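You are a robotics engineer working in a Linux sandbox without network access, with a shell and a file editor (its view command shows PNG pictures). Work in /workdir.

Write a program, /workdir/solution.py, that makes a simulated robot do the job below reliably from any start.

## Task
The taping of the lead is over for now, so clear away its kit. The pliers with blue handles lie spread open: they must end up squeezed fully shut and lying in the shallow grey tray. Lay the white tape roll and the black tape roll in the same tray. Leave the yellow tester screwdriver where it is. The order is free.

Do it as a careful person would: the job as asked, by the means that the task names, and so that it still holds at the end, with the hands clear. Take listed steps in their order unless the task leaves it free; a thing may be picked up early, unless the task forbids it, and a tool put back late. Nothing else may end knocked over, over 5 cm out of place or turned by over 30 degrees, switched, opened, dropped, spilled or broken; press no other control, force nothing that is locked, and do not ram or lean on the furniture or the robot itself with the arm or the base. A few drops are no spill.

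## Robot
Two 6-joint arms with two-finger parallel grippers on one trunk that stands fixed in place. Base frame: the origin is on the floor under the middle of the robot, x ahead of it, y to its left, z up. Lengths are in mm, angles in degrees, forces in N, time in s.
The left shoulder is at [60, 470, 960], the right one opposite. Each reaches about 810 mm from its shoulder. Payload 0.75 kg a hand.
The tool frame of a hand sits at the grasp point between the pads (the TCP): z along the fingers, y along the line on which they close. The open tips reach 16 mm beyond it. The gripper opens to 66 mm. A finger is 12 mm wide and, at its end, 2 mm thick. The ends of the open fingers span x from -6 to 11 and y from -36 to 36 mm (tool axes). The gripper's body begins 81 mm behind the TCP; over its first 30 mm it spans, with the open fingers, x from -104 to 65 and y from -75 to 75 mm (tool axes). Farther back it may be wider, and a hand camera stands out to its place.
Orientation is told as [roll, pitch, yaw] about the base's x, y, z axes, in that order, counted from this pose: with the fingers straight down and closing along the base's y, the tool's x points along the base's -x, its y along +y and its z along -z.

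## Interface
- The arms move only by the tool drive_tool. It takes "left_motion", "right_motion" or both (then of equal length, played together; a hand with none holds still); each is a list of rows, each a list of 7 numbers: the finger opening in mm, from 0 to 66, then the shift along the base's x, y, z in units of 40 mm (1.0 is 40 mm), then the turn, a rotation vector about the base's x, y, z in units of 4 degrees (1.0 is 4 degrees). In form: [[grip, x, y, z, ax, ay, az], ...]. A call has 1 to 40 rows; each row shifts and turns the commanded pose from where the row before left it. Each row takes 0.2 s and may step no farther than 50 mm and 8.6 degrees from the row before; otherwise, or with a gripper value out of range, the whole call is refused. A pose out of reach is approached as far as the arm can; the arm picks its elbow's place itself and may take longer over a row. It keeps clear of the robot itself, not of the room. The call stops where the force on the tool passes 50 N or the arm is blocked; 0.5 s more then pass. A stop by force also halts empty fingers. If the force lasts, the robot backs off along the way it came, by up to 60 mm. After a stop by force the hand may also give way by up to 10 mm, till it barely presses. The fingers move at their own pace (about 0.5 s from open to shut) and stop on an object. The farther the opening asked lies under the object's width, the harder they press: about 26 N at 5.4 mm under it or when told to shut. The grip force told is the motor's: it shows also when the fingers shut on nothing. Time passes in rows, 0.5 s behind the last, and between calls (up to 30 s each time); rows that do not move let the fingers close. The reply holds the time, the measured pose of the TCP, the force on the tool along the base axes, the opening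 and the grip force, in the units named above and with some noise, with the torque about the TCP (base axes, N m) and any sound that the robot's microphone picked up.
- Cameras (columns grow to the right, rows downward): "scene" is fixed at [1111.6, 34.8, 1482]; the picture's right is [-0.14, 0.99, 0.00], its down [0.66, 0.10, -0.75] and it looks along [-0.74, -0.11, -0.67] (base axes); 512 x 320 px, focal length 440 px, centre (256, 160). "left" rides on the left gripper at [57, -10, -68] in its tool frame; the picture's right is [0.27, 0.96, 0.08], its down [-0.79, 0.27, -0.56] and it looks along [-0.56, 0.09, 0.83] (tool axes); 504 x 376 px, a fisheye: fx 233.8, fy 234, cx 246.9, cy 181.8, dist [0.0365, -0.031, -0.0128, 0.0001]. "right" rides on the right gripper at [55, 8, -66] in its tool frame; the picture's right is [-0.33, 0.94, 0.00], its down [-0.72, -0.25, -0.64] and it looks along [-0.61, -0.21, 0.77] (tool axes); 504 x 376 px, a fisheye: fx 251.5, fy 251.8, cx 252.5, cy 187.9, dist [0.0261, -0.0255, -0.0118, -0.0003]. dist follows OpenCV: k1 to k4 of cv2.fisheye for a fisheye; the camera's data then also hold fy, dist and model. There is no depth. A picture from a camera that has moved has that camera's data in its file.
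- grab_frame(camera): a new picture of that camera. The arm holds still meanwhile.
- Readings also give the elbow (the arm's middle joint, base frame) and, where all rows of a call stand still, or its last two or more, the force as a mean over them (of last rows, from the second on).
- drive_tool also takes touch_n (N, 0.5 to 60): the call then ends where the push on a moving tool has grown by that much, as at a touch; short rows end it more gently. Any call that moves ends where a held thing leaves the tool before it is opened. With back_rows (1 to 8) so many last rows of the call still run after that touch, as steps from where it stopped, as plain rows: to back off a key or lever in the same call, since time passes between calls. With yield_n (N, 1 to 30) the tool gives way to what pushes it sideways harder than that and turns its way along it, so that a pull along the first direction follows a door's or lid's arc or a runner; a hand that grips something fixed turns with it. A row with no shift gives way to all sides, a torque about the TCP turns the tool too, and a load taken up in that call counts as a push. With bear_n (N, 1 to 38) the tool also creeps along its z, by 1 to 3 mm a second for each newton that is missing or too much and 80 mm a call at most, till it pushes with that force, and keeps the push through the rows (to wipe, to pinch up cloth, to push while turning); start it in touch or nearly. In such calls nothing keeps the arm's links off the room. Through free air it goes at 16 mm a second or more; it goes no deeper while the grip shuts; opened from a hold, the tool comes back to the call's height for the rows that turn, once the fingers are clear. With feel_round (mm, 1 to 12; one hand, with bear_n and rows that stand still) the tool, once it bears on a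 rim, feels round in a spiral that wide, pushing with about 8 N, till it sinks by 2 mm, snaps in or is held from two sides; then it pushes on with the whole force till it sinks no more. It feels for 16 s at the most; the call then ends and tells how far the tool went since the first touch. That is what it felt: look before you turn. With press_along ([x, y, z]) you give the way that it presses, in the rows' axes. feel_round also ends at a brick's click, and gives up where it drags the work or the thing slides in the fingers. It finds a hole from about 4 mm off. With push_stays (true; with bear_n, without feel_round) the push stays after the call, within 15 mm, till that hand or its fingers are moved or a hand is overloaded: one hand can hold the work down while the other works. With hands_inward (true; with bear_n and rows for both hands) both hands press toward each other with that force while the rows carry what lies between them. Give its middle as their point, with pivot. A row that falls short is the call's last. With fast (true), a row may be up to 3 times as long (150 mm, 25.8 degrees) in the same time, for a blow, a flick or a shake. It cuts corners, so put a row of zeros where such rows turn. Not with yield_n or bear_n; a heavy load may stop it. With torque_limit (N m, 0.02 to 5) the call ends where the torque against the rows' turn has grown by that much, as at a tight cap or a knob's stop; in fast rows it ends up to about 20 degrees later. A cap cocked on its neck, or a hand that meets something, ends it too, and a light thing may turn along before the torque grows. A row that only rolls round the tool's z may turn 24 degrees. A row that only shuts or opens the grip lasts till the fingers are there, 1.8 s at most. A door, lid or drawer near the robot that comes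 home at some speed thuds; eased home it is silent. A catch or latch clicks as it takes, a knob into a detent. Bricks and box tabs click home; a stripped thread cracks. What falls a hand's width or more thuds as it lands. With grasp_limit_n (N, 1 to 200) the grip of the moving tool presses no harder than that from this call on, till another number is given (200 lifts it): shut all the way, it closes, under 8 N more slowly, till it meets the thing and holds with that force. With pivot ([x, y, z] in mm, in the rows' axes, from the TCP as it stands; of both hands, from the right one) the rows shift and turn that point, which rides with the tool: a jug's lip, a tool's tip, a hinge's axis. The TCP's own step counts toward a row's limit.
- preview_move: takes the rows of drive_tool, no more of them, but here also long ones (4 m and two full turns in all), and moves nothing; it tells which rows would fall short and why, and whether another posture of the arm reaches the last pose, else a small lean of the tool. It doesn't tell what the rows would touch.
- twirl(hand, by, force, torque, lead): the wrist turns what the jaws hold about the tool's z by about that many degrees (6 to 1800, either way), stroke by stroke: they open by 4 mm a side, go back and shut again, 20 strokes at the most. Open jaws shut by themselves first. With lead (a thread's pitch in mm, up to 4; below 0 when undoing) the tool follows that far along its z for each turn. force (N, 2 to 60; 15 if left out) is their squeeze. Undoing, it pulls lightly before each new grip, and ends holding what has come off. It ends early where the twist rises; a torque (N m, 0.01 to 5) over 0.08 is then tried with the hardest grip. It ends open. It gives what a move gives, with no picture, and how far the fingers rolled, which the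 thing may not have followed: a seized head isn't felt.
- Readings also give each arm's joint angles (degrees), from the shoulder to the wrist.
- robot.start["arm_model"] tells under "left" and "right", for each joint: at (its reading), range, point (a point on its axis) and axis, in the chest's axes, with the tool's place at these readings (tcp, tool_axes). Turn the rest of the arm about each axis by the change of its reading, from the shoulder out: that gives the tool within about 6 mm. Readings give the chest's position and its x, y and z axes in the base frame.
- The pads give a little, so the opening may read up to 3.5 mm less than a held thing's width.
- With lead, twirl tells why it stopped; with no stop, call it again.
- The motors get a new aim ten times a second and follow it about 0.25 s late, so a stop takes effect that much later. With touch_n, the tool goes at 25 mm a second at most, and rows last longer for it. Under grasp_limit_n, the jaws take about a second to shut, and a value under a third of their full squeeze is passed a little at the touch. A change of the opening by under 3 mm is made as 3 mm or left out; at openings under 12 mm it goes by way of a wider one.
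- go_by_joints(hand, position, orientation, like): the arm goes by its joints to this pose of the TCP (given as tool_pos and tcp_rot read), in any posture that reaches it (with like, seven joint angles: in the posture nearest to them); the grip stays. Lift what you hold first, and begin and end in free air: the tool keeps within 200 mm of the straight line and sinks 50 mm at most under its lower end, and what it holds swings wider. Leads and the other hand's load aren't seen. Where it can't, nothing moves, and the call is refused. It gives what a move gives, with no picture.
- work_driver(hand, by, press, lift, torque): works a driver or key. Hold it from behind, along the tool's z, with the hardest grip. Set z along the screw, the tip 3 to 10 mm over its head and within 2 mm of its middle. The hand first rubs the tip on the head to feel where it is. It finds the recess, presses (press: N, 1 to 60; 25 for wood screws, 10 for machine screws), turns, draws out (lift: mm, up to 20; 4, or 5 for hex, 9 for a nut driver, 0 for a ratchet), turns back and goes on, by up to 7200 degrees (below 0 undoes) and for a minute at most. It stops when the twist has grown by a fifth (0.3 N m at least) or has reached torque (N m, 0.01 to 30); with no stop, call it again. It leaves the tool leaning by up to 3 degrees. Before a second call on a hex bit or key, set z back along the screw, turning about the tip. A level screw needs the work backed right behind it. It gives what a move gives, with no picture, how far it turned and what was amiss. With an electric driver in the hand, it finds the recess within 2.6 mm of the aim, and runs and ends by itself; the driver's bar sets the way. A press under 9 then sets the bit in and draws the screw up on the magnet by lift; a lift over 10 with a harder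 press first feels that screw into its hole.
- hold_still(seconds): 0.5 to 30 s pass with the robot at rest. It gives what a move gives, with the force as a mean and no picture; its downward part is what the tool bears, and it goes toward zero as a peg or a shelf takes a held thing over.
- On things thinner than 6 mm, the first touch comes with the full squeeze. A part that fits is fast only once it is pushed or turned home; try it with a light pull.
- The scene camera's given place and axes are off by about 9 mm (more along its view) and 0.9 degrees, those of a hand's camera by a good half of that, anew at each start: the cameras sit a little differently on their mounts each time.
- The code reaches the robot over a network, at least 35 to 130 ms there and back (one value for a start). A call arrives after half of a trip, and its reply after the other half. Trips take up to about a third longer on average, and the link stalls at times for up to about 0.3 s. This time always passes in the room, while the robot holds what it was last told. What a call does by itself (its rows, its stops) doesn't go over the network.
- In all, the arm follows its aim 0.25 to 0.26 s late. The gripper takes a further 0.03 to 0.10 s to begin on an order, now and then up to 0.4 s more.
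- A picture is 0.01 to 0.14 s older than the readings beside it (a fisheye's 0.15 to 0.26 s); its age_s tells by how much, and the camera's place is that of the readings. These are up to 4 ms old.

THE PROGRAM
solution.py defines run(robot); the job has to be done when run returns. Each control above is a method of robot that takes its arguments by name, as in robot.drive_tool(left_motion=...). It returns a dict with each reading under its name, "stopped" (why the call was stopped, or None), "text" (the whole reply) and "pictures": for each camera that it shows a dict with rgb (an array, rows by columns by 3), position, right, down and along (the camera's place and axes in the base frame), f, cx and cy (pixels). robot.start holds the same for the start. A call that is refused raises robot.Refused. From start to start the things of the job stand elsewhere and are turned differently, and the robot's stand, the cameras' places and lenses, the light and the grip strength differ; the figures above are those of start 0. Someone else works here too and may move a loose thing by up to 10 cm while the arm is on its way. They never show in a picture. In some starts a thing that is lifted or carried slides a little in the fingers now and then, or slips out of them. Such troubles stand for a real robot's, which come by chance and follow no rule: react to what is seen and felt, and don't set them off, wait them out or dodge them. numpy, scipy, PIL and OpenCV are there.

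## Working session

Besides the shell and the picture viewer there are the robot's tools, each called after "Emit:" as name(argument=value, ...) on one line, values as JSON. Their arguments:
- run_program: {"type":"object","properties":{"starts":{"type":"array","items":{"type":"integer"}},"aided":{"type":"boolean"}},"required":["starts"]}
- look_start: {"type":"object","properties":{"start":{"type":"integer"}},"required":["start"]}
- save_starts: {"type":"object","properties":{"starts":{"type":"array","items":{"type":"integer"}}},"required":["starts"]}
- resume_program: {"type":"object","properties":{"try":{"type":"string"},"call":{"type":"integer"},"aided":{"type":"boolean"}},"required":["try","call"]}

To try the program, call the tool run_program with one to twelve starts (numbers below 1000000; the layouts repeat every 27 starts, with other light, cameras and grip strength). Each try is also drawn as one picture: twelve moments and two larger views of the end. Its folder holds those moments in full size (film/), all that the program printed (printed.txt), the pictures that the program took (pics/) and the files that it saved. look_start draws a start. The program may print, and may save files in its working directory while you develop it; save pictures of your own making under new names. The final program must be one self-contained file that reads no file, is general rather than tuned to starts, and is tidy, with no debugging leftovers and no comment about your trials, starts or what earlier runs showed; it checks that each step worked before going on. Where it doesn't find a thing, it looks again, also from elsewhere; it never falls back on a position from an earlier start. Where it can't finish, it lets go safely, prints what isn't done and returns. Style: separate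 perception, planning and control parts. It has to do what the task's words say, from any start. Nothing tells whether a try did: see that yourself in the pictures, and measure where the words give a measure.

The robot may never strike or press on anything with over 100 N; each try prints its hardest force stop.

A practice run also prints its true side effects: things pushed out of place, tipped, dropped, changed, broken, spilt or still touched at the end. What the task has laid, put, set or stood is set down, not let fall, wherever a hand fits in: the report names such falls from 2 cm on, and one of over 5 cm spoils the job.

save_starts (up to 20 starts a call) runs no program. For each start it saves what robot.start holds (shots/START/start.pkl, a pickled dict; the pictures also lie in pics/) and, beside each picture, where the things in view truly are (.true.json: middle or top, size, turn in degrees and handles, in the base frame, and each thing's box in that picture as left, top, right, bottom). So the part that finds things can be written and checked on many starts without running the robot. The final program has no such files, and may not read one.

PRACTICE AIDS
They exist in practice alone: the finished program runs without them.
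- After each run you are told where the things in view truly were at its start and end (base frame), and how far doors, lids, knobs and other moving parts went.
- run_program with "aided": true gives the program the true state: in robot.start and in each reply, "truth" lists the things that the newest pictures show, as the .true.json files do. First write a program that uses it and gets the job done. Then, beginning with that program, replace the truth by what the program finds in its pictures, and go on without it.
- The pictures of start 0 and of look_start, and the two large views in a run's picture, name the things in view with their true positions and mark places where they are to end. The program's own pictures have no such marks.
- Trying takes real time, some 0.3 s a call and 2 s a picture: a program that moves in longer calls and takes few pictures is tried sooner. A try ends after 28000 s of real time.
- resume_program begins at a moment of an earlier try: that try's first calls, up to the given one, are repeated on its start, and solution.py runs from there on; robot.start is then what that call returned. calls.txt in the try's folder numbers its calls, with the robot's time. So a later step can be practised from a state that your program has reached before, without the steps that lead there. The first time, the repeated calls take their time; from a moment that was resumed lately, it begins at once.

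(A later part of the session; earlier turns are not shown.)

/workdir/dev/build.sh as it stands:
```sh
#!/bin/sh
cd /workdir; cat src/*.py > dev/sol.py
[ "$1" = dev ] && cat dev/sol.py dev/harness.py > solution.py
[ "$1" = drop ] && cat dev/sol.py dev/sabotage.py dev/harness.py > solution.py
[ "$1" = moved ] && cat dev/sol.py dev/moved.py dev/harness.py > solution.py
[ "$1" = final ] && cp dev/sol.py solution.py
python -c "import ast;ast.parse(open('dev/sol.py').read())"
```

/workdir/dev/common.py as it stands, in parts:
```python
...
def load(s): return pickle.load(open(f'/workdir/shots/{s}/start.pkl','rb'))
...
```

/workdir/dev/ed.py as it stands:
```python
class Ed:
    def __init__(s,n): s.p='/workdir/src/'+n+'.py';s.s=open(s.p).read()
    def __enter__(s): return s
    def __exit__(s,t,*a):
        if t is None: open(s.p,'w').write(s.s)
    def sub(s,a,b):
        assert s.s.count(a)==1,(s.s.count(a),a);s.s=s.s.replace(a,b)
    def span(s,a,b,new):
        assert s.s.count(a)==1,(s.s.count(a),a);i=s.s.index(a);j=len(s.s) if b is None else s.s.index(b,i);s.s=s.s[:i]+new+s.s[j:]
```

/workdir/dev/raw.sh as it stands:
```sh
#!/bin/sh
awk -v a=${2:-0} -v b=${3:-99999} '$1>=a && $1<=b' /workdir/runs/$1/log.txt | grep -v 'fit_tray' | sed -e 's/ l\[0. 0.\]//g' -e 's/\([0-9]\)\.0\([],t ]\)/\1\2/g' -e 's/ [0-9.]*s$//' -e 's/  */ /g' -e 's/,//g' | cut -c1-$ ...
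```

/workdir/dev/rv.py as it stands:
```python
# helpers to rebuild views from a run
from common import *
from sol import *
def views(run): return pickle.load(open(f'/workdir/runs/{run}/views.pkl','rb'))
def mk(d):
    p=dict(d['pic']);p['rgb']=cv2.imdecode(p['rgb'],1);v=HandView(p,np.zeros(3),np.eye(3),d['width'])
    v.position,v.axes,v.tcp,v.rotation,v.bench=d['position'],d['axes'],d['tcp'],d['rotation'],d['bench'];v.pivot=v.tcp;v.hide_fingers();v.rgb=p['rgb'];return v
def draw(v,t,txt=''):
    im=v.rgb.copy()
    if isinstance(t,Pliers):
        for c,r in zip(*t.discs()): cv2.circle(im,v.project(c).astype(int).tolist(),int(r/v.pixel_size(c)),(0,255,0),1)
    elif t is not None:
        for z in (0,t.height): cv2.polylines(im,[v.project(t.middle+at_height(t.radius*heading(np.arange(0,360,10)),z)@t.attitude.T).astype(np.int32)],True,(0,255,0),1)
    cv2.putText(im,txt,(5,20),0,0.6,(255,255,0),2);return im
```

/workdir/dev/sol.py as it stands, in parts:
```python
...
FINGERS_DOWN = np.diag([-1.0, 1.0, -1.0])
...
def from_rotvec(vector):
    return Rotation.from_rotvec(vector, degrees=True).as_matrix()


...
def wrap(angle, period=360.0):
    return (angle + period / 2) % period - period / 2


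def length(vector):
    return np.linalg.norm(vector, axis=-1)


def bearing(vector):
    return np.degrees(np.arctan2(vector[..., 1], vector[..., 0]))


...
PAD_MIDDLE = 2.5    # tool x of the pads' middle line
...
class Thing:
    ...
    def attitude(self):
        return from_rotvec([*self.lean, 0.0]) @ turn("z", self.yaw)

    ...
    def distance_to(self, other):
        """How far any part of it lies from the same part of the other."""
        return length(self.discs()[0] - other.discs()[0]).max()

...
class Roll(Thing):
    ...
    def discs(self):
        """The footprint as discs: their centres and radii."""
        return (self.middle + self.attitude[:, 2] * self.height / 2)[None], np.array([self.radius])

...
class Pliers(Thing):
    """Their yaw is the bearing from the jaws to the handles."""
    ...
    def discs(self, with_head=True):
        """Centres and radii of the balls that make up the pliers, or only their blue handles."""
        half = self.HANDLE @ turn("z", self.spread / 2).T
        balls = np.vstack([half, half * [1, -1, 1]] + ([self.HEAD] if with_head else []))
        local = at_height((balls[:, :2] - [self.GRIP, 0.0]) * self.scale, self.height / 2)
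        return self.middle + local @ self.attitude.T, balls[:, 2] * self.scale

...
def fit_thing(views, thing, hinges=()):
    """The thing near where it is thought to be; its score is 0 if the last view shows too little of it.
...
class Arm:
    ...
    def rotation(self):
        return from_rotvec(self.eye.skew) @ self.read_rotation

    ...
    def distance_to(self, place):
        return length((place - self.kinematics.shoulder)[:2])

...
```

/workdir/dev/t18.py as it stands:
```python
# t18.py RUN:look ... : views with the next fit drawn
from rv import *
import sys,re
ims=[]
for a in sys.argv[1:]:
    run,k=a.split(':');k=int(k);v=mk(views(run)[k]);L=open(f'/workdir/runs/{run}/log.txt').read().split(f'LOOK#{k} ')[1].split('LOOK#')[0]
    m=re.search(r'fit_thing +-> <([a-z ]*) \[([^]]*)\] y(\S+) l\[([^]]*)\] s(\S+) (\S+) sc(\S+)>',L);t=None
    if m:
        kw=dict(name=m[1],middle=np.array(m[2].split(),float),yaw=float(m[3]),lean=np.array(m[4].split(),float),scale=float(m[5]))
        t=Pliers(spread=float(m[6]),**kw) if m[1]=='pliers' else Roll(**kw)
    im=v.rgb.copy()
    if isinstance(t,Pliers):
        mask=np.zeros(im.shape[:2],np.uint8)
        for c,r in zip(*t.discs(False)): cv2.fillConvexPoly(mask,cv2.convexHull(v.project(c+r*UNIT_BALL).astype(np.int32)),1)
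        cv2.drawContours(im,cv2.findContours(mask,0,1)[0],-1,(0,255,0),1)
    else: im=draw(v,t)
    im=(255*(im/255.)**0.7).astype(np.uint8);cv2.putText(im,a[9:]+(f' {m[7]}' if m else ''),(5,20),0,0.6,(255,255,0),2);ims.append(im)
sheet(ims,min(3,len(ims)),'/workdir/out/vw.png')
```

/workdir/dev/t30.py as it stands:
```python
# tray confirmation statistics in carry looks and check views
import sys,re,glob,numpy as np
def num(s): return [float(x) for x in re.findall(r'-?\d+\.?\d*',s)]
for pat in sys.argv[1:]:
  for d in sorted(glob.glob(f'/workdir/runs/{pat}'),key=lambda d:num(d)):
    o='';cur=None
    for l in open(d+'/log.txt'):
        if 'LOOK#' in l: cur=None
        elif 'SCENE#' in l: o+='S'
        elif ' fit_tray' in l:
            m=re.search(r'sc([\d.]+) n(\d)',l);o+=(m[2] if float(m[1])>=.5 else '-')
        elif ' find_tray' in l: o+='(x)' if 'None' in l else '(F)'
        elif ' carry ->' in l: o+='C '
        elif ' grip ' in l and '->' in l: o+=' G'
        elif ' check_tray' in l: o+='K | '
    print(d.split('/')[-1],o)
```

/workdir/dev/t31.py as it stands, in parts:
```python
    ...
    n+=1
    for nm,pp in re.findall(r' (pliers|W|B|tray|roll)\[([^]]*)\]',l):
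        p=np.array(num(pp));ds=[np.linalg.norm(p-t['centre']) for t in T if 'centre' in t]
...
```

```bash
cd /workdir/dev && W=210 ./raw.sh 024_start59 265 295 | tail -42
```

```text
 265.1 . l 29 [355.4 41.8 888.3] [-0.3 -9.1 28.2] [-8.8 17.6 -1.1] 50.2 
 265.1 LOOK#38 left [355.4 41.8 888.3] bench 834.2~6.8 [-1.1 2.2 1.4] 0.3s now0 pliers[432 31 843]y63t0 W[365 108 844]y-13t0 B[354 46 867]y-1t2 tray[408 37 844]y180t0
 265.1 renew_goal left -> <black roll [353.7 39.9 837.2] y388.9 s1.036 0 sc0.83>
 266.6 . l 2 [355.6 41.9 889.2] [-0.2 -7.3 27.6] [-13.3 18.8 -2] 50.2 
 266.6 carry -> <plan 1.3 left <hold [ 1.9 1. 16.6] [-0.2 0.1 -4.9]> py190 <black roll [353.7 39.9 837.2] y388.9 s1.036 0 sc0.83> to tray>
 267.3 . l 1 [355.8 41.5 886] [-0.5 -7.2 27.6] [2.3 -4.6 6.3] 50.2 
 268.1 . l 1 [355.7 41.7 882.5] [-0.6 -7.2 27.5] [1.9 -4.2 5.9] 50.2 
 268.9 . l 1 [355.8 43.9 877.2] [0.3 -7.5 27.8] [-4.5 7.6 2.8] 50.2 
 269.6 . l 1 [355.9 43.7 873.8] [0.5 -7.5 27.8] [-2.1 4.6 4.4] 50.2 
 270.4 . l 1 [356.8 41.4 872.6] [-0.2 -7.5 27.5] [1.7 -3 6.4] 50.2 
 271.2 . l 1 [356.7 41.3 869.2] [-0.2 -7.4 27.4] [2 -4.3 6.3] 50.2 
 272 . l 1 [356.3 41.6 866.4] [-0.2 -7.4 27.4] [3.4 -7.6 8.3] 50.2 
 272.7 . l 1 [356.1 41.2 865] [-0.5 -7.4 27.3] [9.3 -15.6 15.9] 50.2 
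 273.5 . l 1 [356.1 41.1 864.9] [-0.9 -7.4 27.3] [6.5 -12.1 17.7] 50.2 
 274.3 . l 1 [356.4 40.9 864.3] [-1 -7.5 27.3] [5 -10 19.8] 50.2 
 275 . l 1 [356.5 40.8 864.3] [-1.1 -7.6 27.3] [3.4 -7.5 7.9] 50.2 
 275 lower left [354.8 41.8 853.9] -> 10.4
 276.2 . l 3 [356.1 40.7 863.2] [-1.1 -7.5 27.3] [4.7 -9.4 4.3] 60.2 
 278.2 . l 7 [356.2 41.8 890.7] [-0.9 -7.5 27.4] [-1 1.6 -10.2] 60.2 
 280.1 . l 7 [357.1 41.4 955] [-0.9 -7.5 27.5] [-0.2 1 -9.4] 60.2 
 284.7 . l 20 [350.3 36.5 1006.1] [0.7 -4.9 -57.9] [-3.2 1.7 -10.2] 65.9 
 284.7 LOOK#39 left [ 350.3 36.5 1006.1] bench 832.5~4.3 [-1. 2.3 0.7] 0.3s now0 pliers[432 31 843]y63t0 W[365 107 844]y-13t0 B[355 45 844]y-1t0 tray[408 37 844]y180t0
 286.7 . l 5 [394.3 73.1 1000.5] [2.1 -5.7 -50.7] [16.9 -22.3 6.9] 65.9 
 286.7 LOOK#40 left [ 394.3 73.1 1000.5] bench 832.6~4.1 [-1.4 2.6 0.7] 0.4s now0 pliers[432 31 843]y63t0 W[365 107 844]y-13t0 B[355 45 844]y-1t0 tray[408 37 844]y180t0
 286.7 fit_thing -> <pliers [418.2 18.6 835.6] y64 s1.093 -0.7 sc0.96>
 286.7 fit_propped 180.3 -> <pliers [415.5 21.9 844.3] y64.5 l[ 0.6 -1.3] s1.035 -0.6 sc0.95>
 286.7 follow pliers [408.9 35.6 832.6] -> <pliers [418.2 18.6 835.6] y64 s1.093 -0.7 sc1.08>
 286.7 fit_thing -> <white roll [366. 105.4 835.6] y0 s1.008 0 sc0.96>
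 286.7 follow white roll [408.9 35.6 832.6] -> <white roll [366. 105.4 835.6] y0 s1.008 0 sc1.08>
 286.7 fit_thing -> <black roll [356.3 43.1 835.6] y0 s1.066 0 sc0.83>
 286.7 follow black roll [408.9 35.6 832.6] -> <black roll [356.3 43.1 835.6] y0 s1.066 0 sc0.83>
 286.7 check_tray left -> None
 286.7 stow black roll -> None
 286.7 work -> None
 294.1 . l 26 [288.4 512 1091.4] [1.1 -4.2 9.2] [12.4 1 6] 65.9 
 294.1 wind_up -> None
```

```bash
cd /workdir/dev && export OMP_NUM_THREADS=1 OPENBLAS_NUM_THREADS=1 && nproc && grep 'LOOK#3[4-8]' ../runs/024_start59/log.txt | sed -e 's/now.*W\[[^B]*//' | cut -c1-150; cat > t34.py <<'EOF'
# in-hand fits of rolls
from rv import *
import sys,glob
from multiprocessing import Pool
def one(run):
    o=[]
    for k,d in enumerate(views(run)):
        if not d['load'] or d['load']['name']=='pliers': continue
        v=mk(d);load=Roll(**d['load']);s=fit_thing([v],load,hinges=v.rotation[None,:2,1])
        T=[t for t in d['truth'] if 'roll' in t['name'] and 'centre' in t]
        c=lambda t:t.discs()[0][0]
        tr=min(T,key=lambda t:length(c(load)-t['centre'])) if T else None
        o.append(f"{load.name[0]}{k}:{s.score:.2f}{'' if s.is_sure else '?'}/{s.distance_to(load):.0f}/z{(c(s)-c(load))[2]:.0f}({(tr['centre'][2]-c(load)[2]) if tr else 0:.0f})/l{length(s.lean):.0f}({tr['tilt'] if tr else 0})")
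    return run+' '+' '.join(o)
if __name__=='__main__':
    R=[f.split('/')[-1] for p in sys.argv[1:] for f in sorted(glob.glob('/workdir/runs/'+p))]
    for r in Pool(4).map(one,R): print(r)
EOF
python t34.py '024_*' '023_*' '021_*'
```

```text
1
 228.6 LOOK#34 left [345.9 243.6 877.5] bench 832.2~1.9 [-2.1  1.7  2.1] 0.4s B[342.0, 243.0, 841.0]y156.0t0 tray[408.0, 37.0, 844.0]y180.0t0
 243.1 LOOK#35 left [341.9 241.4 887.6] bench 832.6~2.1 [-2.1  1.7  2.2] 0.4s B[341.0, 243.0, 880.0]y155.0t0 tray[408.0, 37.0, 844.0]y180.0t0
 251.3 LOOK#36 left [362.1 162.2 885.8] bench 833.2~2.0 [-1.8  1.8  1.8] 0.3s B[361.0, 165.0, 875.0]y-135.0t1 tray[408.0, 37.0, 844.0]y180.0t0
 258.2 LOOK#37 left [375.5  97.2 885.7] bench 834.2~2.0 [-1.1  2.2  1.4] 0.4s B[375.0, 101.0, 870.0]y-68.0t2 tray[408.0, 37.0, 844.0]y180.0t0
 265.1 LOOK#38 left [355.4  41.8 888.3] bench 834.2~6.8 [-1.1  2.2  1.4] 0.3s B[354.0, 46.0, 867.0]y-1.0t2 tray[408.0, 37.0, 844.0]y180.0t0
024_start55 w23:0.56?/20/z14(3)/l8(0) w24:0.83/4/z3(3)/l2(1) w35:0.81/9/z5(1)/l6(0) w36:0.85/5/z2(0)/l1(0) b46:0.81/3/z-3(-0)/l3(0) b47:0.82/4/z-3(-1)/l4(1) b48:0.80/3/z-3(-1)/l4(1) b49:0.69/3/z-2(1)/l6(2) b50:0.72/3/z-2(1)/l4(0) b51:0.80/3/z-3(-1)/l4(2) b52:0.85/7/z-6(-5)/l8(4) b53:0.82/7/z-7(-4)/l7(4) b60:0.80/4/z-3(-0)/l3(0) b61:0.82/4/z-3(-2)/l4(1) b62:0.56/4/z3(-5)/l20(1) b63:0.59/4/z4(-4)/l23(2) b64:0.57/6/z6(-4)/l19(2)
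024_start56 w23:0.74/6/z5(0)/l2(1) w24:0.73/6/z5(0)/l4(1) w25:0.79/1/z1(0)/l2(2) w26:0.82/1/z0(1)/l1(1) b36:0.78/4/z-3(-0)/l3(0) b37:0.77/4/z-3(-1)/l4(0) b38:0.75/3/z-2(1)/l2(1)
024_start59 w23:0.74/4/z3(-0)/l5(0) w24:0.85/2/z1(-0)/l3(1) b35:0.66/4/z-3(0)/l1(0) b36:0.70/8/z-7(-3)/l5(1) b37:0.57/3/z-2(-8)/l12(2) b38:0.51?/5/z-4(-14)/l14(2)
024_start60 w23:0.86/2/z1(5)/l1(1) w24:0.86/3/z1(4)/l1(1) w25:0.83/1/z0(3)/l0(1) b35:0.53?/7/z-1(5)/l2(1) b36:0.34?/21/z-5(5)/l4(0) b37:0.00?/35/z8(4)/l6(0) b38:0.14?/7/z-2(0)/l1(1)
023_start54 w23:0.70/2/z1(-0)/l4(0) w24:0.83/3/z2(-1)/l2(0) w25:0.80/1/z1(-0)/l0(0) b35:0.82/3/z-1(0)/l1(0) b36:0.83/1/z0(-0)/l1(1) b37:0.80/2/z-0(-2)/l1(0) b38:0.83/2/z1(-1)/l1(1)
023_start55 w24:0.73/12/z8(1)/l1(1) w25:0.79/2/z2(1)/l1(1) w26:0.78/3/z3(1)/l3(0) w27:0.72/12/z8(1)/l1(0) w34:0.65?/8/z7(-2)/l6(0) w35:0.70/4/z3(-1)/l1(1) w36:0.78/4/z3(0)/l3(2) w37:0.76/2/z1(1)/l2(0) b47:0.80/2/z-1(-1)/l0(0) b48:0.79/2/z-1(-0)/l1(2) b49:0.67/1/z1(1)/l3(3) b50:0.78/5/z-2(1)/l3(3) b51:0.75/5/z-2(1)/l3(1)
023_start56 w23:0.63?/8/z6(1)/l4(1) w24:0.72/3/z2(2)/l2(1) w25:0.86/2/z1(1)/l2(1) w26:0.87/1/z1(2)/l1(0) w35:0.84/2/z0(1)/l4(3) w36:0.72/3/z-1(1)/l1(1) b46:0.78/5/z-3(-1)/l4(0) b47:0.76/4/z-3(-0)/l3(0) b48:0.71/3/z-1(0)/l2(1) b49:0.74/4/z-2(-0)/l4(0)
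023_start57 w24:0.69/4/z3(-2)/l1(0) w25:0.77/2/z2(-1)/l2(1) w26:0.84/2/z2(-0)/l2(1) w27:0.75/2/z1(0)/l2(2) b41:0.17?/12/z2(-5)/l1(0) b42:0.00?/43/z6(-5)/l3(2) b43:0.26?/26/z3(-2)/l2(2) b44:0.29?/21/z3(6)/l2(2)
023_start58 w23:0.64?/3/z-2(1)/l9(0) w24:0.71/3/z-2(1)/l10(1) w25:0.77/1/z1(1)/l0(1) w26:0.76/1/z-0(0)/l1(1) b38:0.78/2/z-2(1)/l2(0) b39:0.78/3/z-2(1)/l2(0) b40:0.76/2/z-1(1)/l2(1) b45:0.77/4/z-1(1)/l0(0) b46:0.39?/8/z1(0)/l4(0) b47:0.76/3/z-0(-1)/l2(0) b48:0.47?/8/z3(-1)/l5(1)
021_start15 w21:0.55?/16/z12(-1)/l12(0) w22:0.77/1/z0(-2)/l1(1) w23:0.77/5/z-5(-6)/l0(1) b30:0.76/6/z-3(0)/l4(0) b31:0.80/6/z-3(-1)/l2(0) b32:0.80/5/z-2(-2)/l3(1)
021_start20 w20:0.80/1/z0(1)/l0(0) w21:0.72/1/z1(1)/l1(1) w22:0.81/1/z1(-0)/l2(2) w23:0.80/1/z0(0)/l1(1) b30:0.68/7/z-2(-9)/l2(1) b31:0.70/3/z-1(-4)/l1(2) b32:0.53?/9/z-4(2)/l1(2) b33:0.44?/6/z2(7)/l5(2)
021_start42 w20:0.65?/5/z5(2)/l12(0) w21:0.56?/13/z10(1)/l11(1) w22:0.73/8/z6(2)/l7(1) b29:0.79/3/z-2(2)/l2(0) b30:0.82/2/z-2(1)/l2(0) b31:0.76/1/z-1(0)/l2(0) b32:0.80/1/z-1(0)/l2(0)
021_start62 w22:0.56?/11/z9(0)/l9(0) w23:0.87/4/z-4(-4)/l1(1) w24:0.75/3/z-3(-4)/l1(1) b31:0.80/3/z-2(-1)/l2(0) b32:0.78/4/z-3(-0)/l3(1) b33:0.77/2/z-1(0)/l1(1)
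021_start8 w20:0.70/3/z3(1)/l1(0) w21:0.83/1/z-0(1)/l2(2) w22:0.75/2/z-1(1)/l2(1) b29:0.81/4/z-3(-0)/l2(0) b30:0.76/2/z-1(-0)/l1(1) b31:0.77/1/z-0(0)/l1(0)
021_start96 w21:0.54?/5/z3(0)/l3(0) w22:0.80/3/z1(-0)/l1(1) w23:0.75/3/z-0(-0)/l1(0) b30:0.78/4/z-3(2)/l5(0) b31:0.80/4/z-3(1)/l4(1) b32:0.78/4/z-2(1)/l4(0)
```

```bash
cd /workdir/dev && python - <<'EOF'
from ed import Ed
with Ed('g_job') as e:
    e.sub("else 12.0)\n\n    def deliver","else 15.0)\n\n    def deliver")
EOF
./build.sh drop; cat sabotage.py
```

```text
# ---- DEV: drops on purpose, to test the recovery ----
_deliver=Job.deliver
def _drop(self,plan,load):
    done=self.__dict__.setdefault('dropped',set())
    if load.name in done or plan.kind!='to tray': return _deliver(self,plan,load)
    done.add(load.name);rng=np.random.default_rng(int(abs(self.robot.start['left_tool_pos'][0]*10+self.scene.position[0]*7))+len(done))
    arm,hold=plan.arm,Hold.of(load,plan.arm.position,plan.arm.rotation);W=self.workplace
    plan=self.carry(replace(plan,hold=hold),load);hold,goal=plan.hold,plan.goal
    line=np.linspace(goal.middle,load.middle,400);want=rng.uniform(-60,50) if load.name=='pliers' else rng.uniform(-18,18)
    pt=line[np.argmin(abs(W.tray.room(line)-want))];how=f'rim{want:.0f}'
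    inside=[t for t in W.others(load.name) if W.in_tray(t)]
    if inside and rng.random()<0.4:
        t=inside[rng.integers(len(inside))];c=t.discs()[0];pt=c[np.argmin(length(c-goal.middle))]+rng.normal(0,8,3);how='on '+t.name
    arm.move(*hold.pose(at_height(pt,arm.eye.bench+CARRY_HEIGHT),goal.yaw),pace=16.,within=4.)
    print('DROP',load.name,how)
    arm.set_fingers(66.);arm.move(arm.position+25*UP);arm.set_fingers(0.)
    self.feel_load(arm,load,hold);self.let_go(arm)
Job.deliver=_drop
```

Emit:
run_program(starts=[27,32,33,61,63], aided=true)

```text
start 27: the program ran to its end; ended at 371 s after 245 calls; force stops 0; side effects: insulating tape roll was let fall 2 cm into its place; picture: runs/025_start27/film.png
truly, at the start (base frame, mm): pliers handle middle [602.0, -244.0, 791.0], turned to 25.0 degrees (shut 0.0, open 32.0); combination pliers middle [565.0, -278.0, 791.0], turned -51.0 degrees; bench tray top [527.0, 1.0, 787.0], turned -86.0 degrees; insulating tape roll middle [440.0, 181.0, 792.0], turned 19.0 degrees; insulating tape roll middle [465.0, 289.0, 792.0], turned -108.0 degrees; bench tray middle [527.0, 1.0, 795.0], turned -86.0 degrees
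truly, at the end (base frame, mm): pliers handle middle [527.0, -26.0, 794.0], turned to 0.0 degrees (shut 0.0, open 32.0); combination pliers middle [524.0, -51.0, 795.0], turned 12.0 degrees; bench tray top [531.0, 0.0, 787.0], turned -86.0 degrees; insulating tape roll middle [467.0, 10.0, 796.0], turned 50.0 degrees; insulating tape roll middle [500.0, 58.0, 796.0], turned -87.0 degrees; battery tester slider middle [389.0, 706.0, 810.0], slid to -0.0 (shut 0.0, open 13.0); battery tester middle [410.0, 745.0, 797.0], turned -83.0 degrees; socket two switch middle [629.0, 549.0, 853.0], turned to -22.0 degrees (shut -22.0, open 22.0); socket one switch middle [640.0, 459.0, 853.0], turned to -22.0 degrees (shut -22.0, open 22.0); bulb holder switch middle [618.0, 650.0, 853.0], turned to -22.0 degrees (shut -22.0, open 22.0)
truly, parts that move: pliers handle turns from 0 (shut) to 32 (open) degrees: 25 at the start, -0 to 25 on the way, 0 at the end; battery tester slider slides from 0 (shut) to 13 (open) mm: -0 at the start, -0 to -0 on the way, -0 at the end; socket two switch turns from -22 (shut) to 22 (open) degrees: -22 at the start, -22 to -22 on the way, -22 at the end; socket one switch turns from -22 (shut) to 22 (open) degrees: -22 at the start, -22 to -22 on the way, -22 at the end; bulb holder switch turns from -22 (shut) to 22 (open) degrees: -22 at the start, -22 to -22 on the way, -22 at the end; top parts chest drawer slides from 0 (shut) to 487 (open) mm: 0 at the start, 0 to 0 on the way, 0 at the end; second parts chest drawer slides from 0 (shut) to 487 (open) mm: 0 at the start, 0 to 0 on the way, 0 at the end
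pliers: the fingers didn't come to rest beside it
DROP pliers rim7
pliers: slipped out of the fingers
DROP white roll on pliers
white roll: slipped out of the fingers
DROP black roll rim-15
black roll: slipped out of the fingers
The shut pliers and both rolls lie in the tray.
t 370.9 looks 46

start 32: the program ran to its end; ended at 382 s after 280 calls; force stops 0; side effects: none; picture: runs/025_start32/film.png
truly, at the start (base frame, mm): pliers handle middle [442.0, -270.0, 840.0], turned to 25.0 degrees (shut 0.0, open 32.0); combination pliers middle [423.0, -315.0, 840.0], turned -27.0 degrees; bench tray top [408.0, 39.0, 835.0], turned 179.0 degrees; insulating tape roll middle [405.0, 217.0, 841.0], turned -18.0 degrees; insulating tape roll middle [341.0, 243.0, 841.0], turned 156.0 degrees; bench tray middle [408.0, 39.0, 844.0], turned 179.0 degrees; light bulb middle [677.0, 177.0, 860.0], turned -129.0 degrees; hand lamp holder middle [722.0, 133.0, 853.0], turned -129.0 degrees; socket one switch middle [629.0, 382.0, 906.0], turned to -22.0 degrees (shut -22.0, open 22.0)
truly, at the end (base frame, mm): pliers handle middle [401.0, 25.0, 843.0], turned to 0.0 degrees (shut 0.0, open 32.0); combination pliers middle [411.0, 3.0, 843.0], turned 44.0 degrees; bench tray top [413.0, 37.0, 835.0], turned 180.0 degrees; insulating tape roll middle [406.0, 115.0, 844.0], turned 9.0 degrees; insulating tape roll middle [361.0, 61.0, 844.0], turned -147.0 degrees; battery tester slider middle [441.0, 672.0, 861.0], slid to 0.0 (shut 0.0, open 13.0); battery tester middle [471.0, 704.0, 847.0], turned -96.0 degrees; socket one switch middle [629.0, 382.0, 906.0], turned to -22.0 degrees (shut -22.0, open 22.0)
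truly, parts that move: pliers handle turns from 0 (shut) to 32 (open) degrees: 25 at the start, -0 to 25 on the way, 0 at the end; socket one switch turns from -22 (shut) to 22 (open) degrees: -22 at the start, -22 to -22 on the way, -22 at the end; battery tester slider slides from 0 (shut) to 13 (open) mm: 0 at the start, 0 to 0 on the way, 0 at the end; socket two switch turns from -22 (shut) to 22 (open) degrees: -22 at the start, -22 to -22 on the way, -22 at the end; bulb holder switch turns from -22 (shut) to 22 (open) degrees: -22 at the start, -22 to -22 on the way, -22 at the end
DROP pliers rim-38
pliers: slipped out of the fingers
DROP white roll rim-15
white roll: slipped out of the fingers
DROP black roll on pliers
black roll: slipped out of the fingers
The shut pliers and both rolls lie in the tray.
t 381.6 looks 50

start 33: the program ran to its end; ended at 635 s after 325 calls; force stops 0; side effects: none; picture: runs/025_start33/film.png
truly, at the start (base frame, mm): pliers handle middle [409.0, -848.0, 770.0], turned to 25.0 degrees (shut 0.0, open 32.0); combination pliers middle [388.0, -892.0, 771.0], turned -30.0 degrees; bench tray top [574.0, -644.0, 766.0], turned -129.0 degrees; insulating tape roll middle [705.0, -381.0, 772.0], turned -94.0 degrees; insulating tape roll middle [767.0, -465.0, 772.0], turned -64.0 degrees; bench tray middle [574.0, -644.0, 774.0], turned -129.0 degrees
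truly, at the end (base frame, mm): pliers handle middle [571.0, -625.0, 773.0], turned to -0.0 degrees (shut 0.0, open 32.0); combination pliers middle [561.0, -647.0, 774.0], turned -5.0 degrees; bench tray top [574.0, -644.0, 766.0], turned -129.0 degrees; insulating tape roll middle [674.0, -541.0, 787.0], turned 129.0 degrees; insulating tape roll middle [663.0, -595.0, 791.0], turned 9.0 degrees; bench tray middle [574.0, -644.0, 774.0], turned -129.0 degrees
truly, parts that move: pliers handle turns from 0 (shut) to 32 (open) degrees: 25 at the start, -0 to 25 on the way, -0 at the end; top parts chest drawer slides from 0 (shut) to 479 (open) mm: 0 at the start, 0 to 0 on the way, 0 at the end; second parts chest drawer slides from 0 (shut) to 479 (open) mm: 0 at the start, 0 to 0 on the way, 0 at the end; socket one switch turns from -22 (shut) to 22 (open) degrees: -22 at the start, -22 to -22 on the way, -22 at the end; third parts chest drawer slides from 0 (shut) to 479 (open) mm: 0 at the start, 0 to 0 on the way, 0 at the end; socket two switch turns from -22 (shut) to 22 (open) degrees: -22 at the start, -22 to -22 on the way, -22 at the end; bulb holder switch turns from -22 (shut) to 22 (open) degrees: -22 at the start, -22 to -22 on the way, -22 at the end; battery tester slider slides from 0 (shut) to 13 (open) mm: 0 at the start, 0 to 0 on the way, 0 at the end
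DROP pliers rim-44
pliers: slipped out of the fingers
DROP white roll rim-10
white roll: slipped out of the fingers
white roll: not found
white roll: not found
DROP black roll rim-10
black roll: slipped out of the fingers
black roll: no arm can bring it to the tray
black roll: no arm can bring it to the tray
black roll: no arm can bring it to the tray
black roll: no arm can bring it to the tray
black roll: no arm can bring it to the tray
black roll: no arm can bring it to the tray
black roll: no arm can bring it to the tray
Not done: white roll, black roll
t 635.4 looks 96

start 61: the program ran to its end; ended at 430 s after 294 calls; force stops 0; side effects: none; picture: runs/025_start61/film.png
truly, at the start (base frame, mm): pliers handle middle [477.0, -302.0, 784.0], turned to 25.0 degrees (shut 0.0, open 32.0); combination pliers middle [437.0, -322.0, 784.0], turned -69.0 degrees; bench tray top [485.0, -46.0, 780.0], turned 98.0 degrees; insulating tape roll middle [340.0, 115.0, 785.0], turned -120.0 degrees; insulating tape roll middle [465.0, 281.0, 785.0], turned -36.0 degrees; bench tray middle [485.0, -46.0, 788.0], turned 98.0 degrees; light bulb middle [636.0, 188.0, 803.0], turned -116.0 degrees; socket one switch middle [551.0, 363.0, 846.0], turned to -22.0 degrees (shut -22.0, open 22.0); hand lamp holder middle [686.0, 158.0, 796.0], turned -116.0 degrees
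truly, at the end (base frame, mm): pliers handle middle [489.0, -51.0, 787.0], turned to 0.0 degrees (shut 0.0, open 32.0); combination pliers middle [494.0, -73.0, 787.0], turned 33.0 degrees; bench tray top [483.0, -46.0, 780.0], turned 98.0 degrees; insulating tape roll middle [418.0, -39.0, 788.0], turned -172.0 degrees; insulating tape roll middle [467.0, 5.0, 788.0], turned -43.0 degrees; battery tester slider middle [323.0, 586.0, 804.0], slid to 0.0 (shut 0.0, open 12.0); battery tester middle [343.0, 622.0, 790.0], turned -83.0 degrees; bulb holder switch middle [531.0, 537.0, 846.0], turned to -22.0 degrees (shut -22.0, open 22.0); socket two switch middle [542.0, 445.0, 846.0], turned to -22.0 degrees (shut -22.0, open 22.0); blackened bulb middle [602.0, 545.0, 905.0], turned -83.0 degrees; main breaker middle [554.0, 642.0, 850.0], turned to 32.0 degrees (shut -32.0, open 32.0); socket one switch middle [551.0, 363.0, 846.0], turned to -22.0 degrees (shut -22.0, open 22.0)
truly, parts that move: pliers handle turns from 0 (shut) to 32 (open) degrees: 25 at the start, -0 to 25 on the way, 0 at the end; socket one switch turns from -22 (shut) to 22 (open) degrees: -22 at the start, -22 to -22 on the way, -22 at the end; battery tester slider slides from 0 (shut) to 12 (open) mm: 0 at the start, 0 to 0 on the way, 0 at the end; bulb holder switch turns from -22 (shut) to 22 (open) degrees: -22 at the start, -22 to -22 on the way, -22 at the end; socket two switch turns from -22 (shut) to 22 (open) degrees: -22 at the start, -22 to -22 on the way, -22 at the end; main breaker turns from -32 (shut) to 32 (open) degrees: 32 at the start, 32 to 32 on the way, 32 at the end
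DROP pliers rim16
pliers: slipped out of the fingers
DROP white roll rim16
white roll: slipped out of the fingers
DROP black roll on white roll
black roll: slipped out of the fingers
The shut pliers and both rolls lie in the tray.
t 429.8 looks 55

start 63: the program ran to its end; ended at 539 s after 373 calls; force stops 0; side effects: none; picture: runs/025_start63/film.png
truly, at the start (base frame, mm): pliers handle middle [300.0, -252.0, 858.0], turned to 25.0 degrees (shut 0.0, open 32.0); combination pliers middle [333.0, -215.0, 858.0], turned 134.0 degrees; bench tray top [377.0, 116.0, 853.0], turned -90.0 degrees; insulating tape roll middle [306.0, 377.0, 859.0], turned 117.0 degrees; insulating tape roll middle [418.0, 332.0, 859.0], turned -2.0 degrees; bench tray middle [377.0, 116.0, 862.0], turned -90.0 degrees; light bulb middle [641.0, 290.0, 879.0], turned -125.0 degrees; hand lamp holder middle [690.0, 247.0, 871.0], turned -125.0 degrees
truly, at the end (base frame, mm): pliers handle middle [383.0, 126.0, 861.0], turned to 0.0 degrees (shut 0.0, open 32.0); combination pliers middle [361.0, 115.0, 861.0], turned -44.0 degrees; bench tray top [385.0, 114.0, 853.0], turned -90.0 degrees; insulating tape roll middle [308.0, 60.0, 862.0], turned 135.0 degrees; insulating tape roll middle [468.0, 152.0, 862.0], turned -101.0 degrees
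truly, parts that move: pliers handle turns from 0 (shut) to 32 (open) degrees: 25 at the start, -0 to 25 on the way, 0 at the end; socket one switch turns from -22 (shut) to 22 (open) degrees: -22 at the start, -22 to -22 on the way, -22 at the end; socket two switch turns from -22 (shut) to 22 (open) degrees: -22 at the start, -22 to -22 on the way, -22 at the end; bulb holder switch turns from -22 (shut) to 22 (open) degrees: -22 at the start, -22 to -22 on the way, -22 at the end; battery tester slider slides from 0 (shut) to 14 (open) mm: -0 at the start, -0 to -0 on the way, -0 at the end
DROP pliers rim0
pliers: slipped out of the fingers
DROP white roll rim12
white roll: slipped out of the fingers
white roll: no longer where it was seen
DROP black roll on pliers
black roll: slipped out of the fingers
The shut pliers and both rolls lie in the tray.
t 538.9 looks 74
```

```bash
cd /workdir/dev && python sm.py '025_*'; python t30.py '025_*'
```

```text
025_start27 [23s Pr c3.3 p-20] L16.2 L14.6 L14.2 **67s#8 the fingers didn't come to r** [75s Pr c11.5 p-10 heel5] L1.3 **123s#16 slipped out of the fingers** [147s Wl c0.8 p-5] L-0.6 **189s#25 slipped out of the fingers** [221s Bl c3.8 p15] L0.8 **279s#35 slipped out of the fingers** tilt-B35#36 [289s Bl c23.3 p-10] L-5.6 L5.4 TRAY+4#44
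025_start32 [27s Pr c0.6 p-10] L0.7 **80s#10 slipped out of the fingers** [88s Pr c1.3 p-10] L0.4 L-0.8 [162s Wl c0.2 p5] L1.2 **202s#26 slipped out of the fingers** tilt-W180#27 [209s Wl c1.0 p15] L1.5 L1.3 [271s Bl c1.2 p15] L1.5 **313s#41 slipped out of the fingers** [322s Bl c1.2 p-5] L-4.1 L6.7 TRAY+5#48
025_start33 [27s Pr c0.9 p0] L11.2 L0.5 **88s#11 slipped out of the fingers** [92s Pr c1.0 p0] L0.5 L-0.8 [159s Wr c10.5 p-25] L0.2 **210s#29 slipped out of the fingers** tilt-W90#30 **360s#49 not found** **502s#69 not found** [513s Br c15.7 p-40] L1.4 **563s#77 slipped out of the fingers** MOVED-W14#78 tilt-B40#78 **571s#79 no arm can bring it to the t** **577s#81 no arm can bring it to the t** **583s#83 no arm can bring it to the t** **589s#85 no arm can bring it to the t** **594s#87 no arm can bring it to the t** **600s#89 no arm can bring it to the t** **606s#91 no arm can bring it to the t**
025_start61 [24s Pr c15.8 p-20] L-0.2 **74s#9 slipped out of the fingers** [79s Pr c5.0 p-10] L-3.2 L5.3 [149s Wl c4.1 p-20] L-0.1 **195s#25 slipped out of the fingers** tilt-W26#26 [201s Wr c4.9 p-20] L-5.2 L7.7 TRAY+4#35 [291s Bl c3.2 p-20] L0.4 **343s#45 slipped out of the fingers** tilt-B31#46 [364s Br c26.5 p-30] L-6.1 L6.5 TRAY+4#53
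025_start63 [28s Pr c4.0 p-25] L10.5 L1.0 tilt-p8#10 **99s#12 slipped out of the fingers** tilt-p16#13 [117s Pl c27.6 p10] L-8.6 L4.9 TRAY+4#22 [192s Wl c0.1 p0] L-0.5 **244s#31 slipped out of the fingers** tilt-W10#32 [250s Wl c6.7 p-25] **259s#34 no longer where it was seen** [272s Bl c0.0 p0] L0.1 **320s#42 slipped out of the fingers** tilt-B19#43 [327s Bl c2.5 p-15] L-5.4 L14.0 TRAY+5#50 [411s Wl c10.3 p-25] L-3.9 L13.0 TRAY+7#61 tilt-W27#61 [478s Wl c0.2 p5] L-5.3 L6.4 TRAY+4#72
025_start27 (F)(F)4(F)3--3 G-S4234433 G3-S4344-- G-S4-S4-S4-S443 G-S4-S42444K | 
025_start32 (F)(F)4(F)32 G-S4-S4-S3333 G-S3-S3344K | 33 G3443 G-S4444K | 43 G-S42344 G3344K | 
025_start33 (F)(F)4(F)22 G-S4-S-(x)-S2434 G-S-(x)-S2444K | 43 G-S-(F)23244S44442333244433233344S44442333244433233342 G-S-(F)-S-(F)2-S2334343434343434444K | 
025_start61 (F)(F)4(F)33 G-S42344 G3344K | 43 G2344444 G32344K | 2- G-S4-S43444 G3-S4244K | 
025_start63 (F)(F)4(F)32 G-S4-S433343 G-S34-S444K | -2 G-S4-S43-S3434- G-S-(F)-S-(F)3-S344 G4-S4-S34434K | 44 G3-S-(F)-S44434K | 44 G-S3344K | 
```

```bash
cd /workdir/dev && export OMP_NUM_THREADS=1 OPENBLAS_NUM_THREADS=1 && W=150 ./raw.sh 025_start27 24 68 | grep -v -E 'follow|find_thing'; python t18.py 025_start27:5 025_start27:6 025_start27:7; grep -h -A2 'SCENE#' ../runs/025_start[36]3/log.txt | grep -B2 'find_tray.*<tray' | grep -v '^--' | cut -c1-150
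```

```text
 31.1 . r 17 [561.5 -242.2 944.8] [0.6 -24.4 -40.6] [19.3 12.9 0.4] 66 
 33.1 . r 7 [561.5 -242.8 871.7] [1.3 -23.7 -41.6] [0.9 2.3 5.6] 66 
 33.1 LOOK#4 right [ 561.5 -242.8 871.7] bench 783.7~2.4 [-0.8 3.2 0.9] 0.4s now25 pliers[565 -278 791]y-51t0 W[440 181 792]y19t0 B[465 289 792]y-108t
 33.1 fit_thing -> <pliers [ 570.9 -247.5 783.7] y322.1 s1.097 25.8 sc0.96>
 35.2 . r 5 [561.1 -241.4 832.2] [3 -22.3 -40.1] [5 3.8 5.8] 66 
 35.2 LOOK#5 right [ 561.1 -241.4 832.2] bench 783.8~1.7 [-1. 3. 0.9] 0.4s now25 pliers[565 -278 791]y-51t0 W[440 181 792]y19t0 B[465 289 792]y-108t0 
 35.2 fit_thing -> <pliers [ 570.3 -247.3 783.8] y322.7 s1.088 26.6 sc0.92>
 36.6 . r 1 [562.7 -242.1 829.3] [3.2 -22 -40.2] [-18.5 -10.6 2.5] 66 
 37.3 . r 1 [563.6 -241.8 825.2] [3 -22 -39.8] [-18.4 -10.4 3.7] 66 
 38.1 . r 1 [564.7 -241.5 822.7] [3.2 -22 -39.7] [-11.9 -6.5 4.1] 66 
 39 . r 1 [565.5 -243.5 817.6] [3 -21.6 -40.1] [-18.4 -10.2 2.5] 66 
 39.7 . r 1 [566 -243 817.1] [3.2 -21.6 -40.1] [-13.9 -6.9 5.7] 66 
 40.5 . r 1 [568.6 -242.4 817.4] [3.8 -21.9 -39.8] [-6.6 -2.8 6.8] 66 
 41.3 . r 1 [570 -242.5 817.1] [3.8 -22.2 -39.5] [-17.6 -8.3 10.9] 66 
 42.1 . r 1 [570.9 -242.1 817.6] [4 -22.3 -39.4] [-15.3 -8.2 2.5] 66 
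 42.1 lower right [ 569.7 -246.8 801.4] -> 16.2
 42.1 LOOK#6 right [ 570.9 -242.1 817.6] bench 785.3~1.4 [-1. 2.9 0.9] 0.4s now25 pliers[571 -277 791]y-51t0 W[440 181 792]y19t0 B[465 289 792]y-108t0
 42.1 fit_thing -> <pliers [ 575.8 -245.6 785.3] y323.4 s1.093 26.1 sc0.90>
 44 . r 4 [571 -236.9 837.2] [3.7 -21.8 -38.8] [-3.1 -2.8 -8.1] 66 
 45.2 . r 3 [568 -237.2 835.8] [3.2 -21.8 -38.7] [22.2 12.2 -5.1] 66 
 46.1 . r 2 [564.6 -239.9 830.9] [2.5 -21.6 -38.4] [5.8 4 5.1] 66 
 47.1 . r 2 [567.2 -238.4 833] [2.6 -21.7 -38.2] [-18.4 -12.2 1.4] 66 
 47.9 . r 1 [567 -240 828.5] [2.2 -21.6 -38.3] [-17.8 -9.7 2.5] 66 
 48.8 . r 1 [569.6 -240.2 825.3] [2.5 -21.7 -38.4] [-14.9 -8.8 2.5] 66 
 49.6 . r 1 [571.9 -239.7 824.6] [3.1 -22.1 -38.6] [-7.6 -3.7 4.4] 66 
 50.4 . r 1 [572.6 -240.4 821] [3.1 -22.1 -38.5] [-7.1 -3.4 4.4] 66 
 51.2 . r 1 [574.9 -241.4 818] [3.6 -22 -38.7] [-0.1 1.6 4.9] 66 
 52 . r 1 [574.9 -241.2 817.4] [3.6 -21.9 -38.7] [-17.3 -9.6 7.1] 66 
 52.8 . r 1 [575 -241.4 817.3] [3.5 -22 -38.7] [-14.9 -7.2 10] 66 
 53.5 . r 1 [575.2 -241.6 817.6] [3.5 -22.1 -38.9] [-9.6 -5.7 2.5] 66 
 53.5 lower right [ 575.2 -245.1 803. ] -> 14.6
 53.5 LOOK#7 right [ 575.2 -241.6 817.6] bench 785.7~1.4 [-0.8 3.1 0.9] 0.4s now25 pliers[571 -278 791]y-51t0 W[440 181 792]y19t0 B[465 289 792]y-108t
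 53.5 fit_thing -> <pliers [ 575.2 -245.8 785.7] y323.2 s1.086 26 sc0.90>
 55.4 . r 4 [565.6 -236.2 834.6] [3.1 -21.8 -39] [9.4 5.2 -6] 66 
 56.4 . r 2 [567.2 -239.8 834.8] [2.7 -22.2 -38.8] [18.4 12.8 -4.6] 66 
 57.4 . r 2 [567.4 -238 834.5] [3.2 -21.8 -38.8] [20.2 11.9 -3.3] 66 
 58.4 . r 2 [565.8 -238.3 833.2] [2.9 -21.8 -38.8] [17.7 10.8 -5.2] 66 
 59.1 . r 1 [567.8 -239.3 831.4] [3.2 -22.1 -38.9] [-15.2 -8.5 2.2] 66 
 59.9 . r 1 [568 -239.7 827.3] [3.1 -22 -38.8] [-7.6 -2.9 4] 66 
 60.7 . r 1 [567.7 -241.8 821.3] [2.5 -21.9 -38.9] [-17 -9.3 2.9] 66 
 61.5 . r 1 [570.2 -242.1 819] [2.6 -21.9 -39.1] [-19.4 -11.2 1.5] 66 
 62.4 . r 1 [572 -242.4 816.8] [2.7 -22 -38.7] [-9.8 -5 5.4] 66 
 63.2 . r 1 [574.7 -241.6 817.3] [3.5 -22.3 -38.8] [-2 1.2 7] 66 
 64 . r 1 [575.7 -241.8 817.3] [3.7 -22.4 -38.8] [-10.9 -4.6 9.2] 66 
 64.7 . r 1 [576.1 -242 817.5] [3.7 -22.5 -38.8] [-5.6 -3.5 4.6] 66 
 64.7 lower right [ 574.6 -245.4 803.3] -> 14.2
 64.7 LOOK#8 right [ 576.1 -242. 817.5] bench 786.0~1.4 [-1. 3.2 0.9] 0.4s now25 pliers[576 -277 791]y-50t0 W[440 181 792]y19t0 B[465 289 792]y-108t0 
 64.7 fit_thing -> <pliers [ 579.6 -245.3 786. ] y323.6 s1.079 26.4 sc0.90>
 66.6 . r 4 [570.9 -238.6 834.1] [3.3 -22.5 -38.3] [7.4 3 -8.3] 66 
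 66.6 grip SETBACK the fingers didn't come to rest beside it
 66.6 stow SETBACK the fingers didn't come to rest beside it
 181.2 SCENE#5 [-0.6  5.7 -0. ] <tray [ 571.1 -636.2  759.8] y140.9 [241.9 202.6] sc0.00 n3>
 181.2 fit_tray -> <tray [ 570.8 -631.3  759.8] y141.6 [241.9 202.6] sc0.00 n3> 0.1s
 181.2 find_tray  [ 571.1 -636.2  759.8] 150.0 [241.9 202.6] -> <tray [ 563.8 -631.2  759.8] y141.8 [241.9 202.6] sc0.86 n4> 1.2s
 535.4 SCENE#8 [-0.6  5.7 -0. ] <tray [ 575.3 -640.9  759.7] y141.4 [241.9 202.6] sc0.00 n2>
 535.4 fit_tray -> <tray [ 573.1 -632.8  759.7] y141.6 [241.9 202.6] sc0.00 n2> 0.1s
 535.4 find_tray  [ 575.3 -640.9  759.7] 150.0 [241.9 202.6] -> <tray [ 563.4 -631.4  759.7] y142.1 [241.9 202.6] sc0.86 n4> 1.2s
 541.0 SCENE#9 [-0.6  5.7 -0. ] <tray [ 575.3 -640.9  760.3] y141.4 [241.9 202.6] sc0.00 n2>
 541.0 fit_tray -> <tray [ 566.2 -640.9  760.3] y141.8 [241.9 202.6] sc0.00 n2> 0.1s
 541.0 find_tray  [ 575.3 -640.9  760.3] 150.0 [241.9 202.6] -> <tray [ 561.6 -634.4  760.3] y142.0 [241.9 202.6] sc0.82 n4> 1.1s
 294.7 SCENE#7 [-3.  -7.4 -0. ] <tray [369.6 109.7 852.6] y-2.9 [262.1 217.1] sc0.00 n4>
 294.7 fit_tray -> <tray [363.7 109.5 852.6] y-0.8 [262.1 217.1] sc0.00 n3> 0.2s
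 294.7 find_tray  [369.6 109.7 852.6] 150.0 [262.1 217.1] -> <tray [384.8 110.6 852.6] y0.4 [262.1 217.1] sc0.92 n4> 1.2s
 300.0 SCENE#8 [-3.  -7.4 -0. ] <tray [369.6 109.7 853.8] y-2.9 [262.1 217.1] sc0.00 n4>
 300.0 fit_tray -> <tray [364.4 109.2 853.8] y-0.7 [262.1 217.1] sc0.00 n3> 0.1s
 300.0 find_tray  [369.6 109.7 853.8] 150.0 [262.1 217.1] -> <tray [386.1 109.8 853.8] y0.3 [262.1 217.1] sc0.93 n4> 1.1s
 439.0 SCENE#12 [-3.  -7.4 -0. ] <tray [376.6 123.4 863.7] y0.2 [262.1 217.1] sc0.00 n3>
 439.0 fit_tray -> <tray [371.4 108.8 863.7] y0.0 [262.1 217.1] sc0.00 n3> 0.1s
 439.0 find_tray  [376.6 123.4 863.7] 150.0 [262.1 217.1] -> <tray [396.2 105.4 863.7] y0.2 [262.1 217.1] sc0.93 n4> 1.1s
```

View /workdir/out/vw.png

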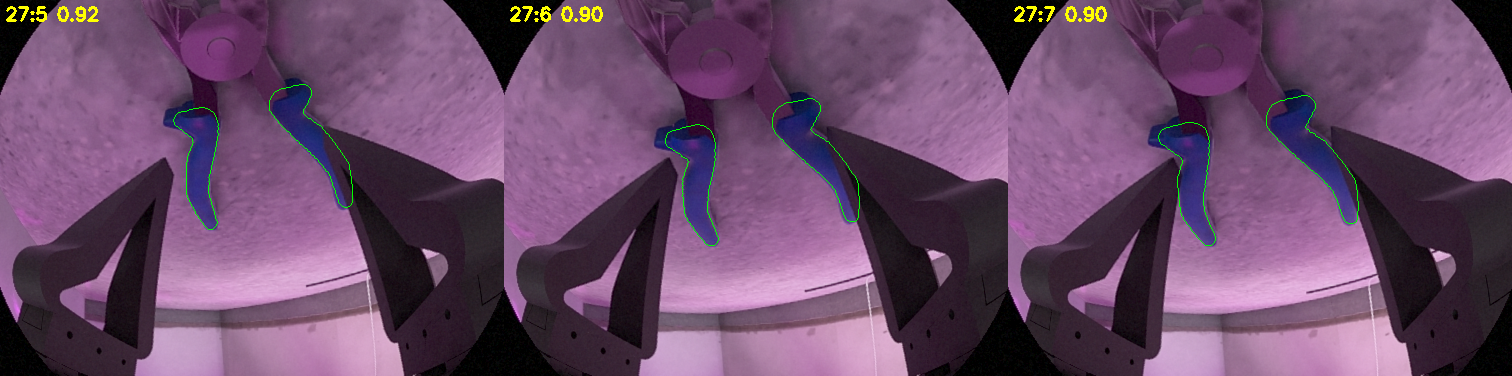

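```bash
cd /workdir/dev && export OMP_NUM_THREADS=1 OPENBLAS_NUM_THREADS=1 && cat > t35.py <<'EOF'
# where did the fingertips pass the open pliers' waist?
from rv import *
import sys,glob,re
def num(s): return np.array([float(x) for x in re.findall(r'-?\d+\.?\d*',s)])
rows=[]
for f in sorted(glob.glob('/workdir/runs/0[12]*/log.txt')):
    P=None;tr=[];skew=None
    for l in open(f):
        if 'LOOK#' in l:
            m=re.search(r'~[\d.]+ \[([^]]*)\]',l);skew=num(m[1]) if m else None;tr=[];P=None
        elif ' follow pliers' in l:
            m=re.search(r'<pliers \[([^]]*)\] y(\S+) l\[([^]]*)\] s(\S+) (\S+) sc(\S+)>',l)
            P=m and Pliers(middle=num(m[1]),yaw=float(m[2]),scale=float(m[4]),spread=float(m[5]))
        elif '      .' in l:
            b=re.findall(r'\[([^]]*)\]',l);tr.append((num(b[0]),num(b[1]),int(l.split()[3])))
        elif ' lower' in l and P is not None and skew is not None and P.spread>15:
            goal=num(re.search(r'\[([^]]*)\]',l)[1]);above=float(l.split('->')[1].split()[0])
            if length((goal-P.middle)[:2])>14: P=None;continue
            one=[t for t in tr if t[2]==1];z=np.array([t[0][2] for t in one])-goal[2]
            k=np.argmax(z<max(13,above+1.5))
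            R=from_rotvec(skew)@Rotation.from_euler('xyz',one[k][1],degrees=True).as_matrix()@FINGERS_DOWN
            tip=(one[k][0]+R@[PAD_MIDDLE,0,16]-P.middle)@P.attitude;Rl=P.attitude.T@R
            lean=np.degrees(np.arctan2(Rl[0,2],-Rl[2,2]));flip=Rl[0,0]>0;yawerr=wrap(bearing(Rl[:,1])-90,180)
            rows.append((f.split('/')[-2],l.split()[2][0],lean,flip,tip[0],tip[1],tip[2],yawerr,P.scale,P.spread,above));P=None
rows.sort(key=lambda r:(r[3],r[2]))
for r in rows:
    if r[-1]>6: print('%-16s %s lean%4.0f flip%d x%5.1f y%5.1f z%5.1f yaw%5.1f s%.2f sp%.0f  L%.1f'%r)
print(len(rows),sum(r[-1]>6 for r in rows))
im=np.full((500,1500,3),255,np.uint8)
for r in rows:
    c=(255,0,0) if r[-1]>6 else (0,150,0)
    for k,(a,b) in enumerate(((r[4]*20,r[5]*40),(r[2]*7,r[4]*20),((r[8]-1)*1500,r[4]*20))):
        cv2.circle(im,(int(250+500*k+a),int(250-b)),5,c,1 if r[3] else -1)
for k,t in enumerate(('x(20px/mm) , y(40)','lean(7px/deg) , x(20)','scale(15px/%) , x(20)')):
    cv2.line(im,(500*k+10,250),(500*k+490,250),(0,0,0));cv2.line(im,(500*k+250,0),(500*k+250,500),(0,0,0));cv2.putText(im,t,(500*k+5,20),0,0.5,(0,0,0))
cv2.imwrite('/workdir/out/vw.png',im[...,::-1]);pickle.dump(rows,open('/workdir/out/rows.pkl','wb'))
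EOF
python t35.py
```

```text
0 0
```

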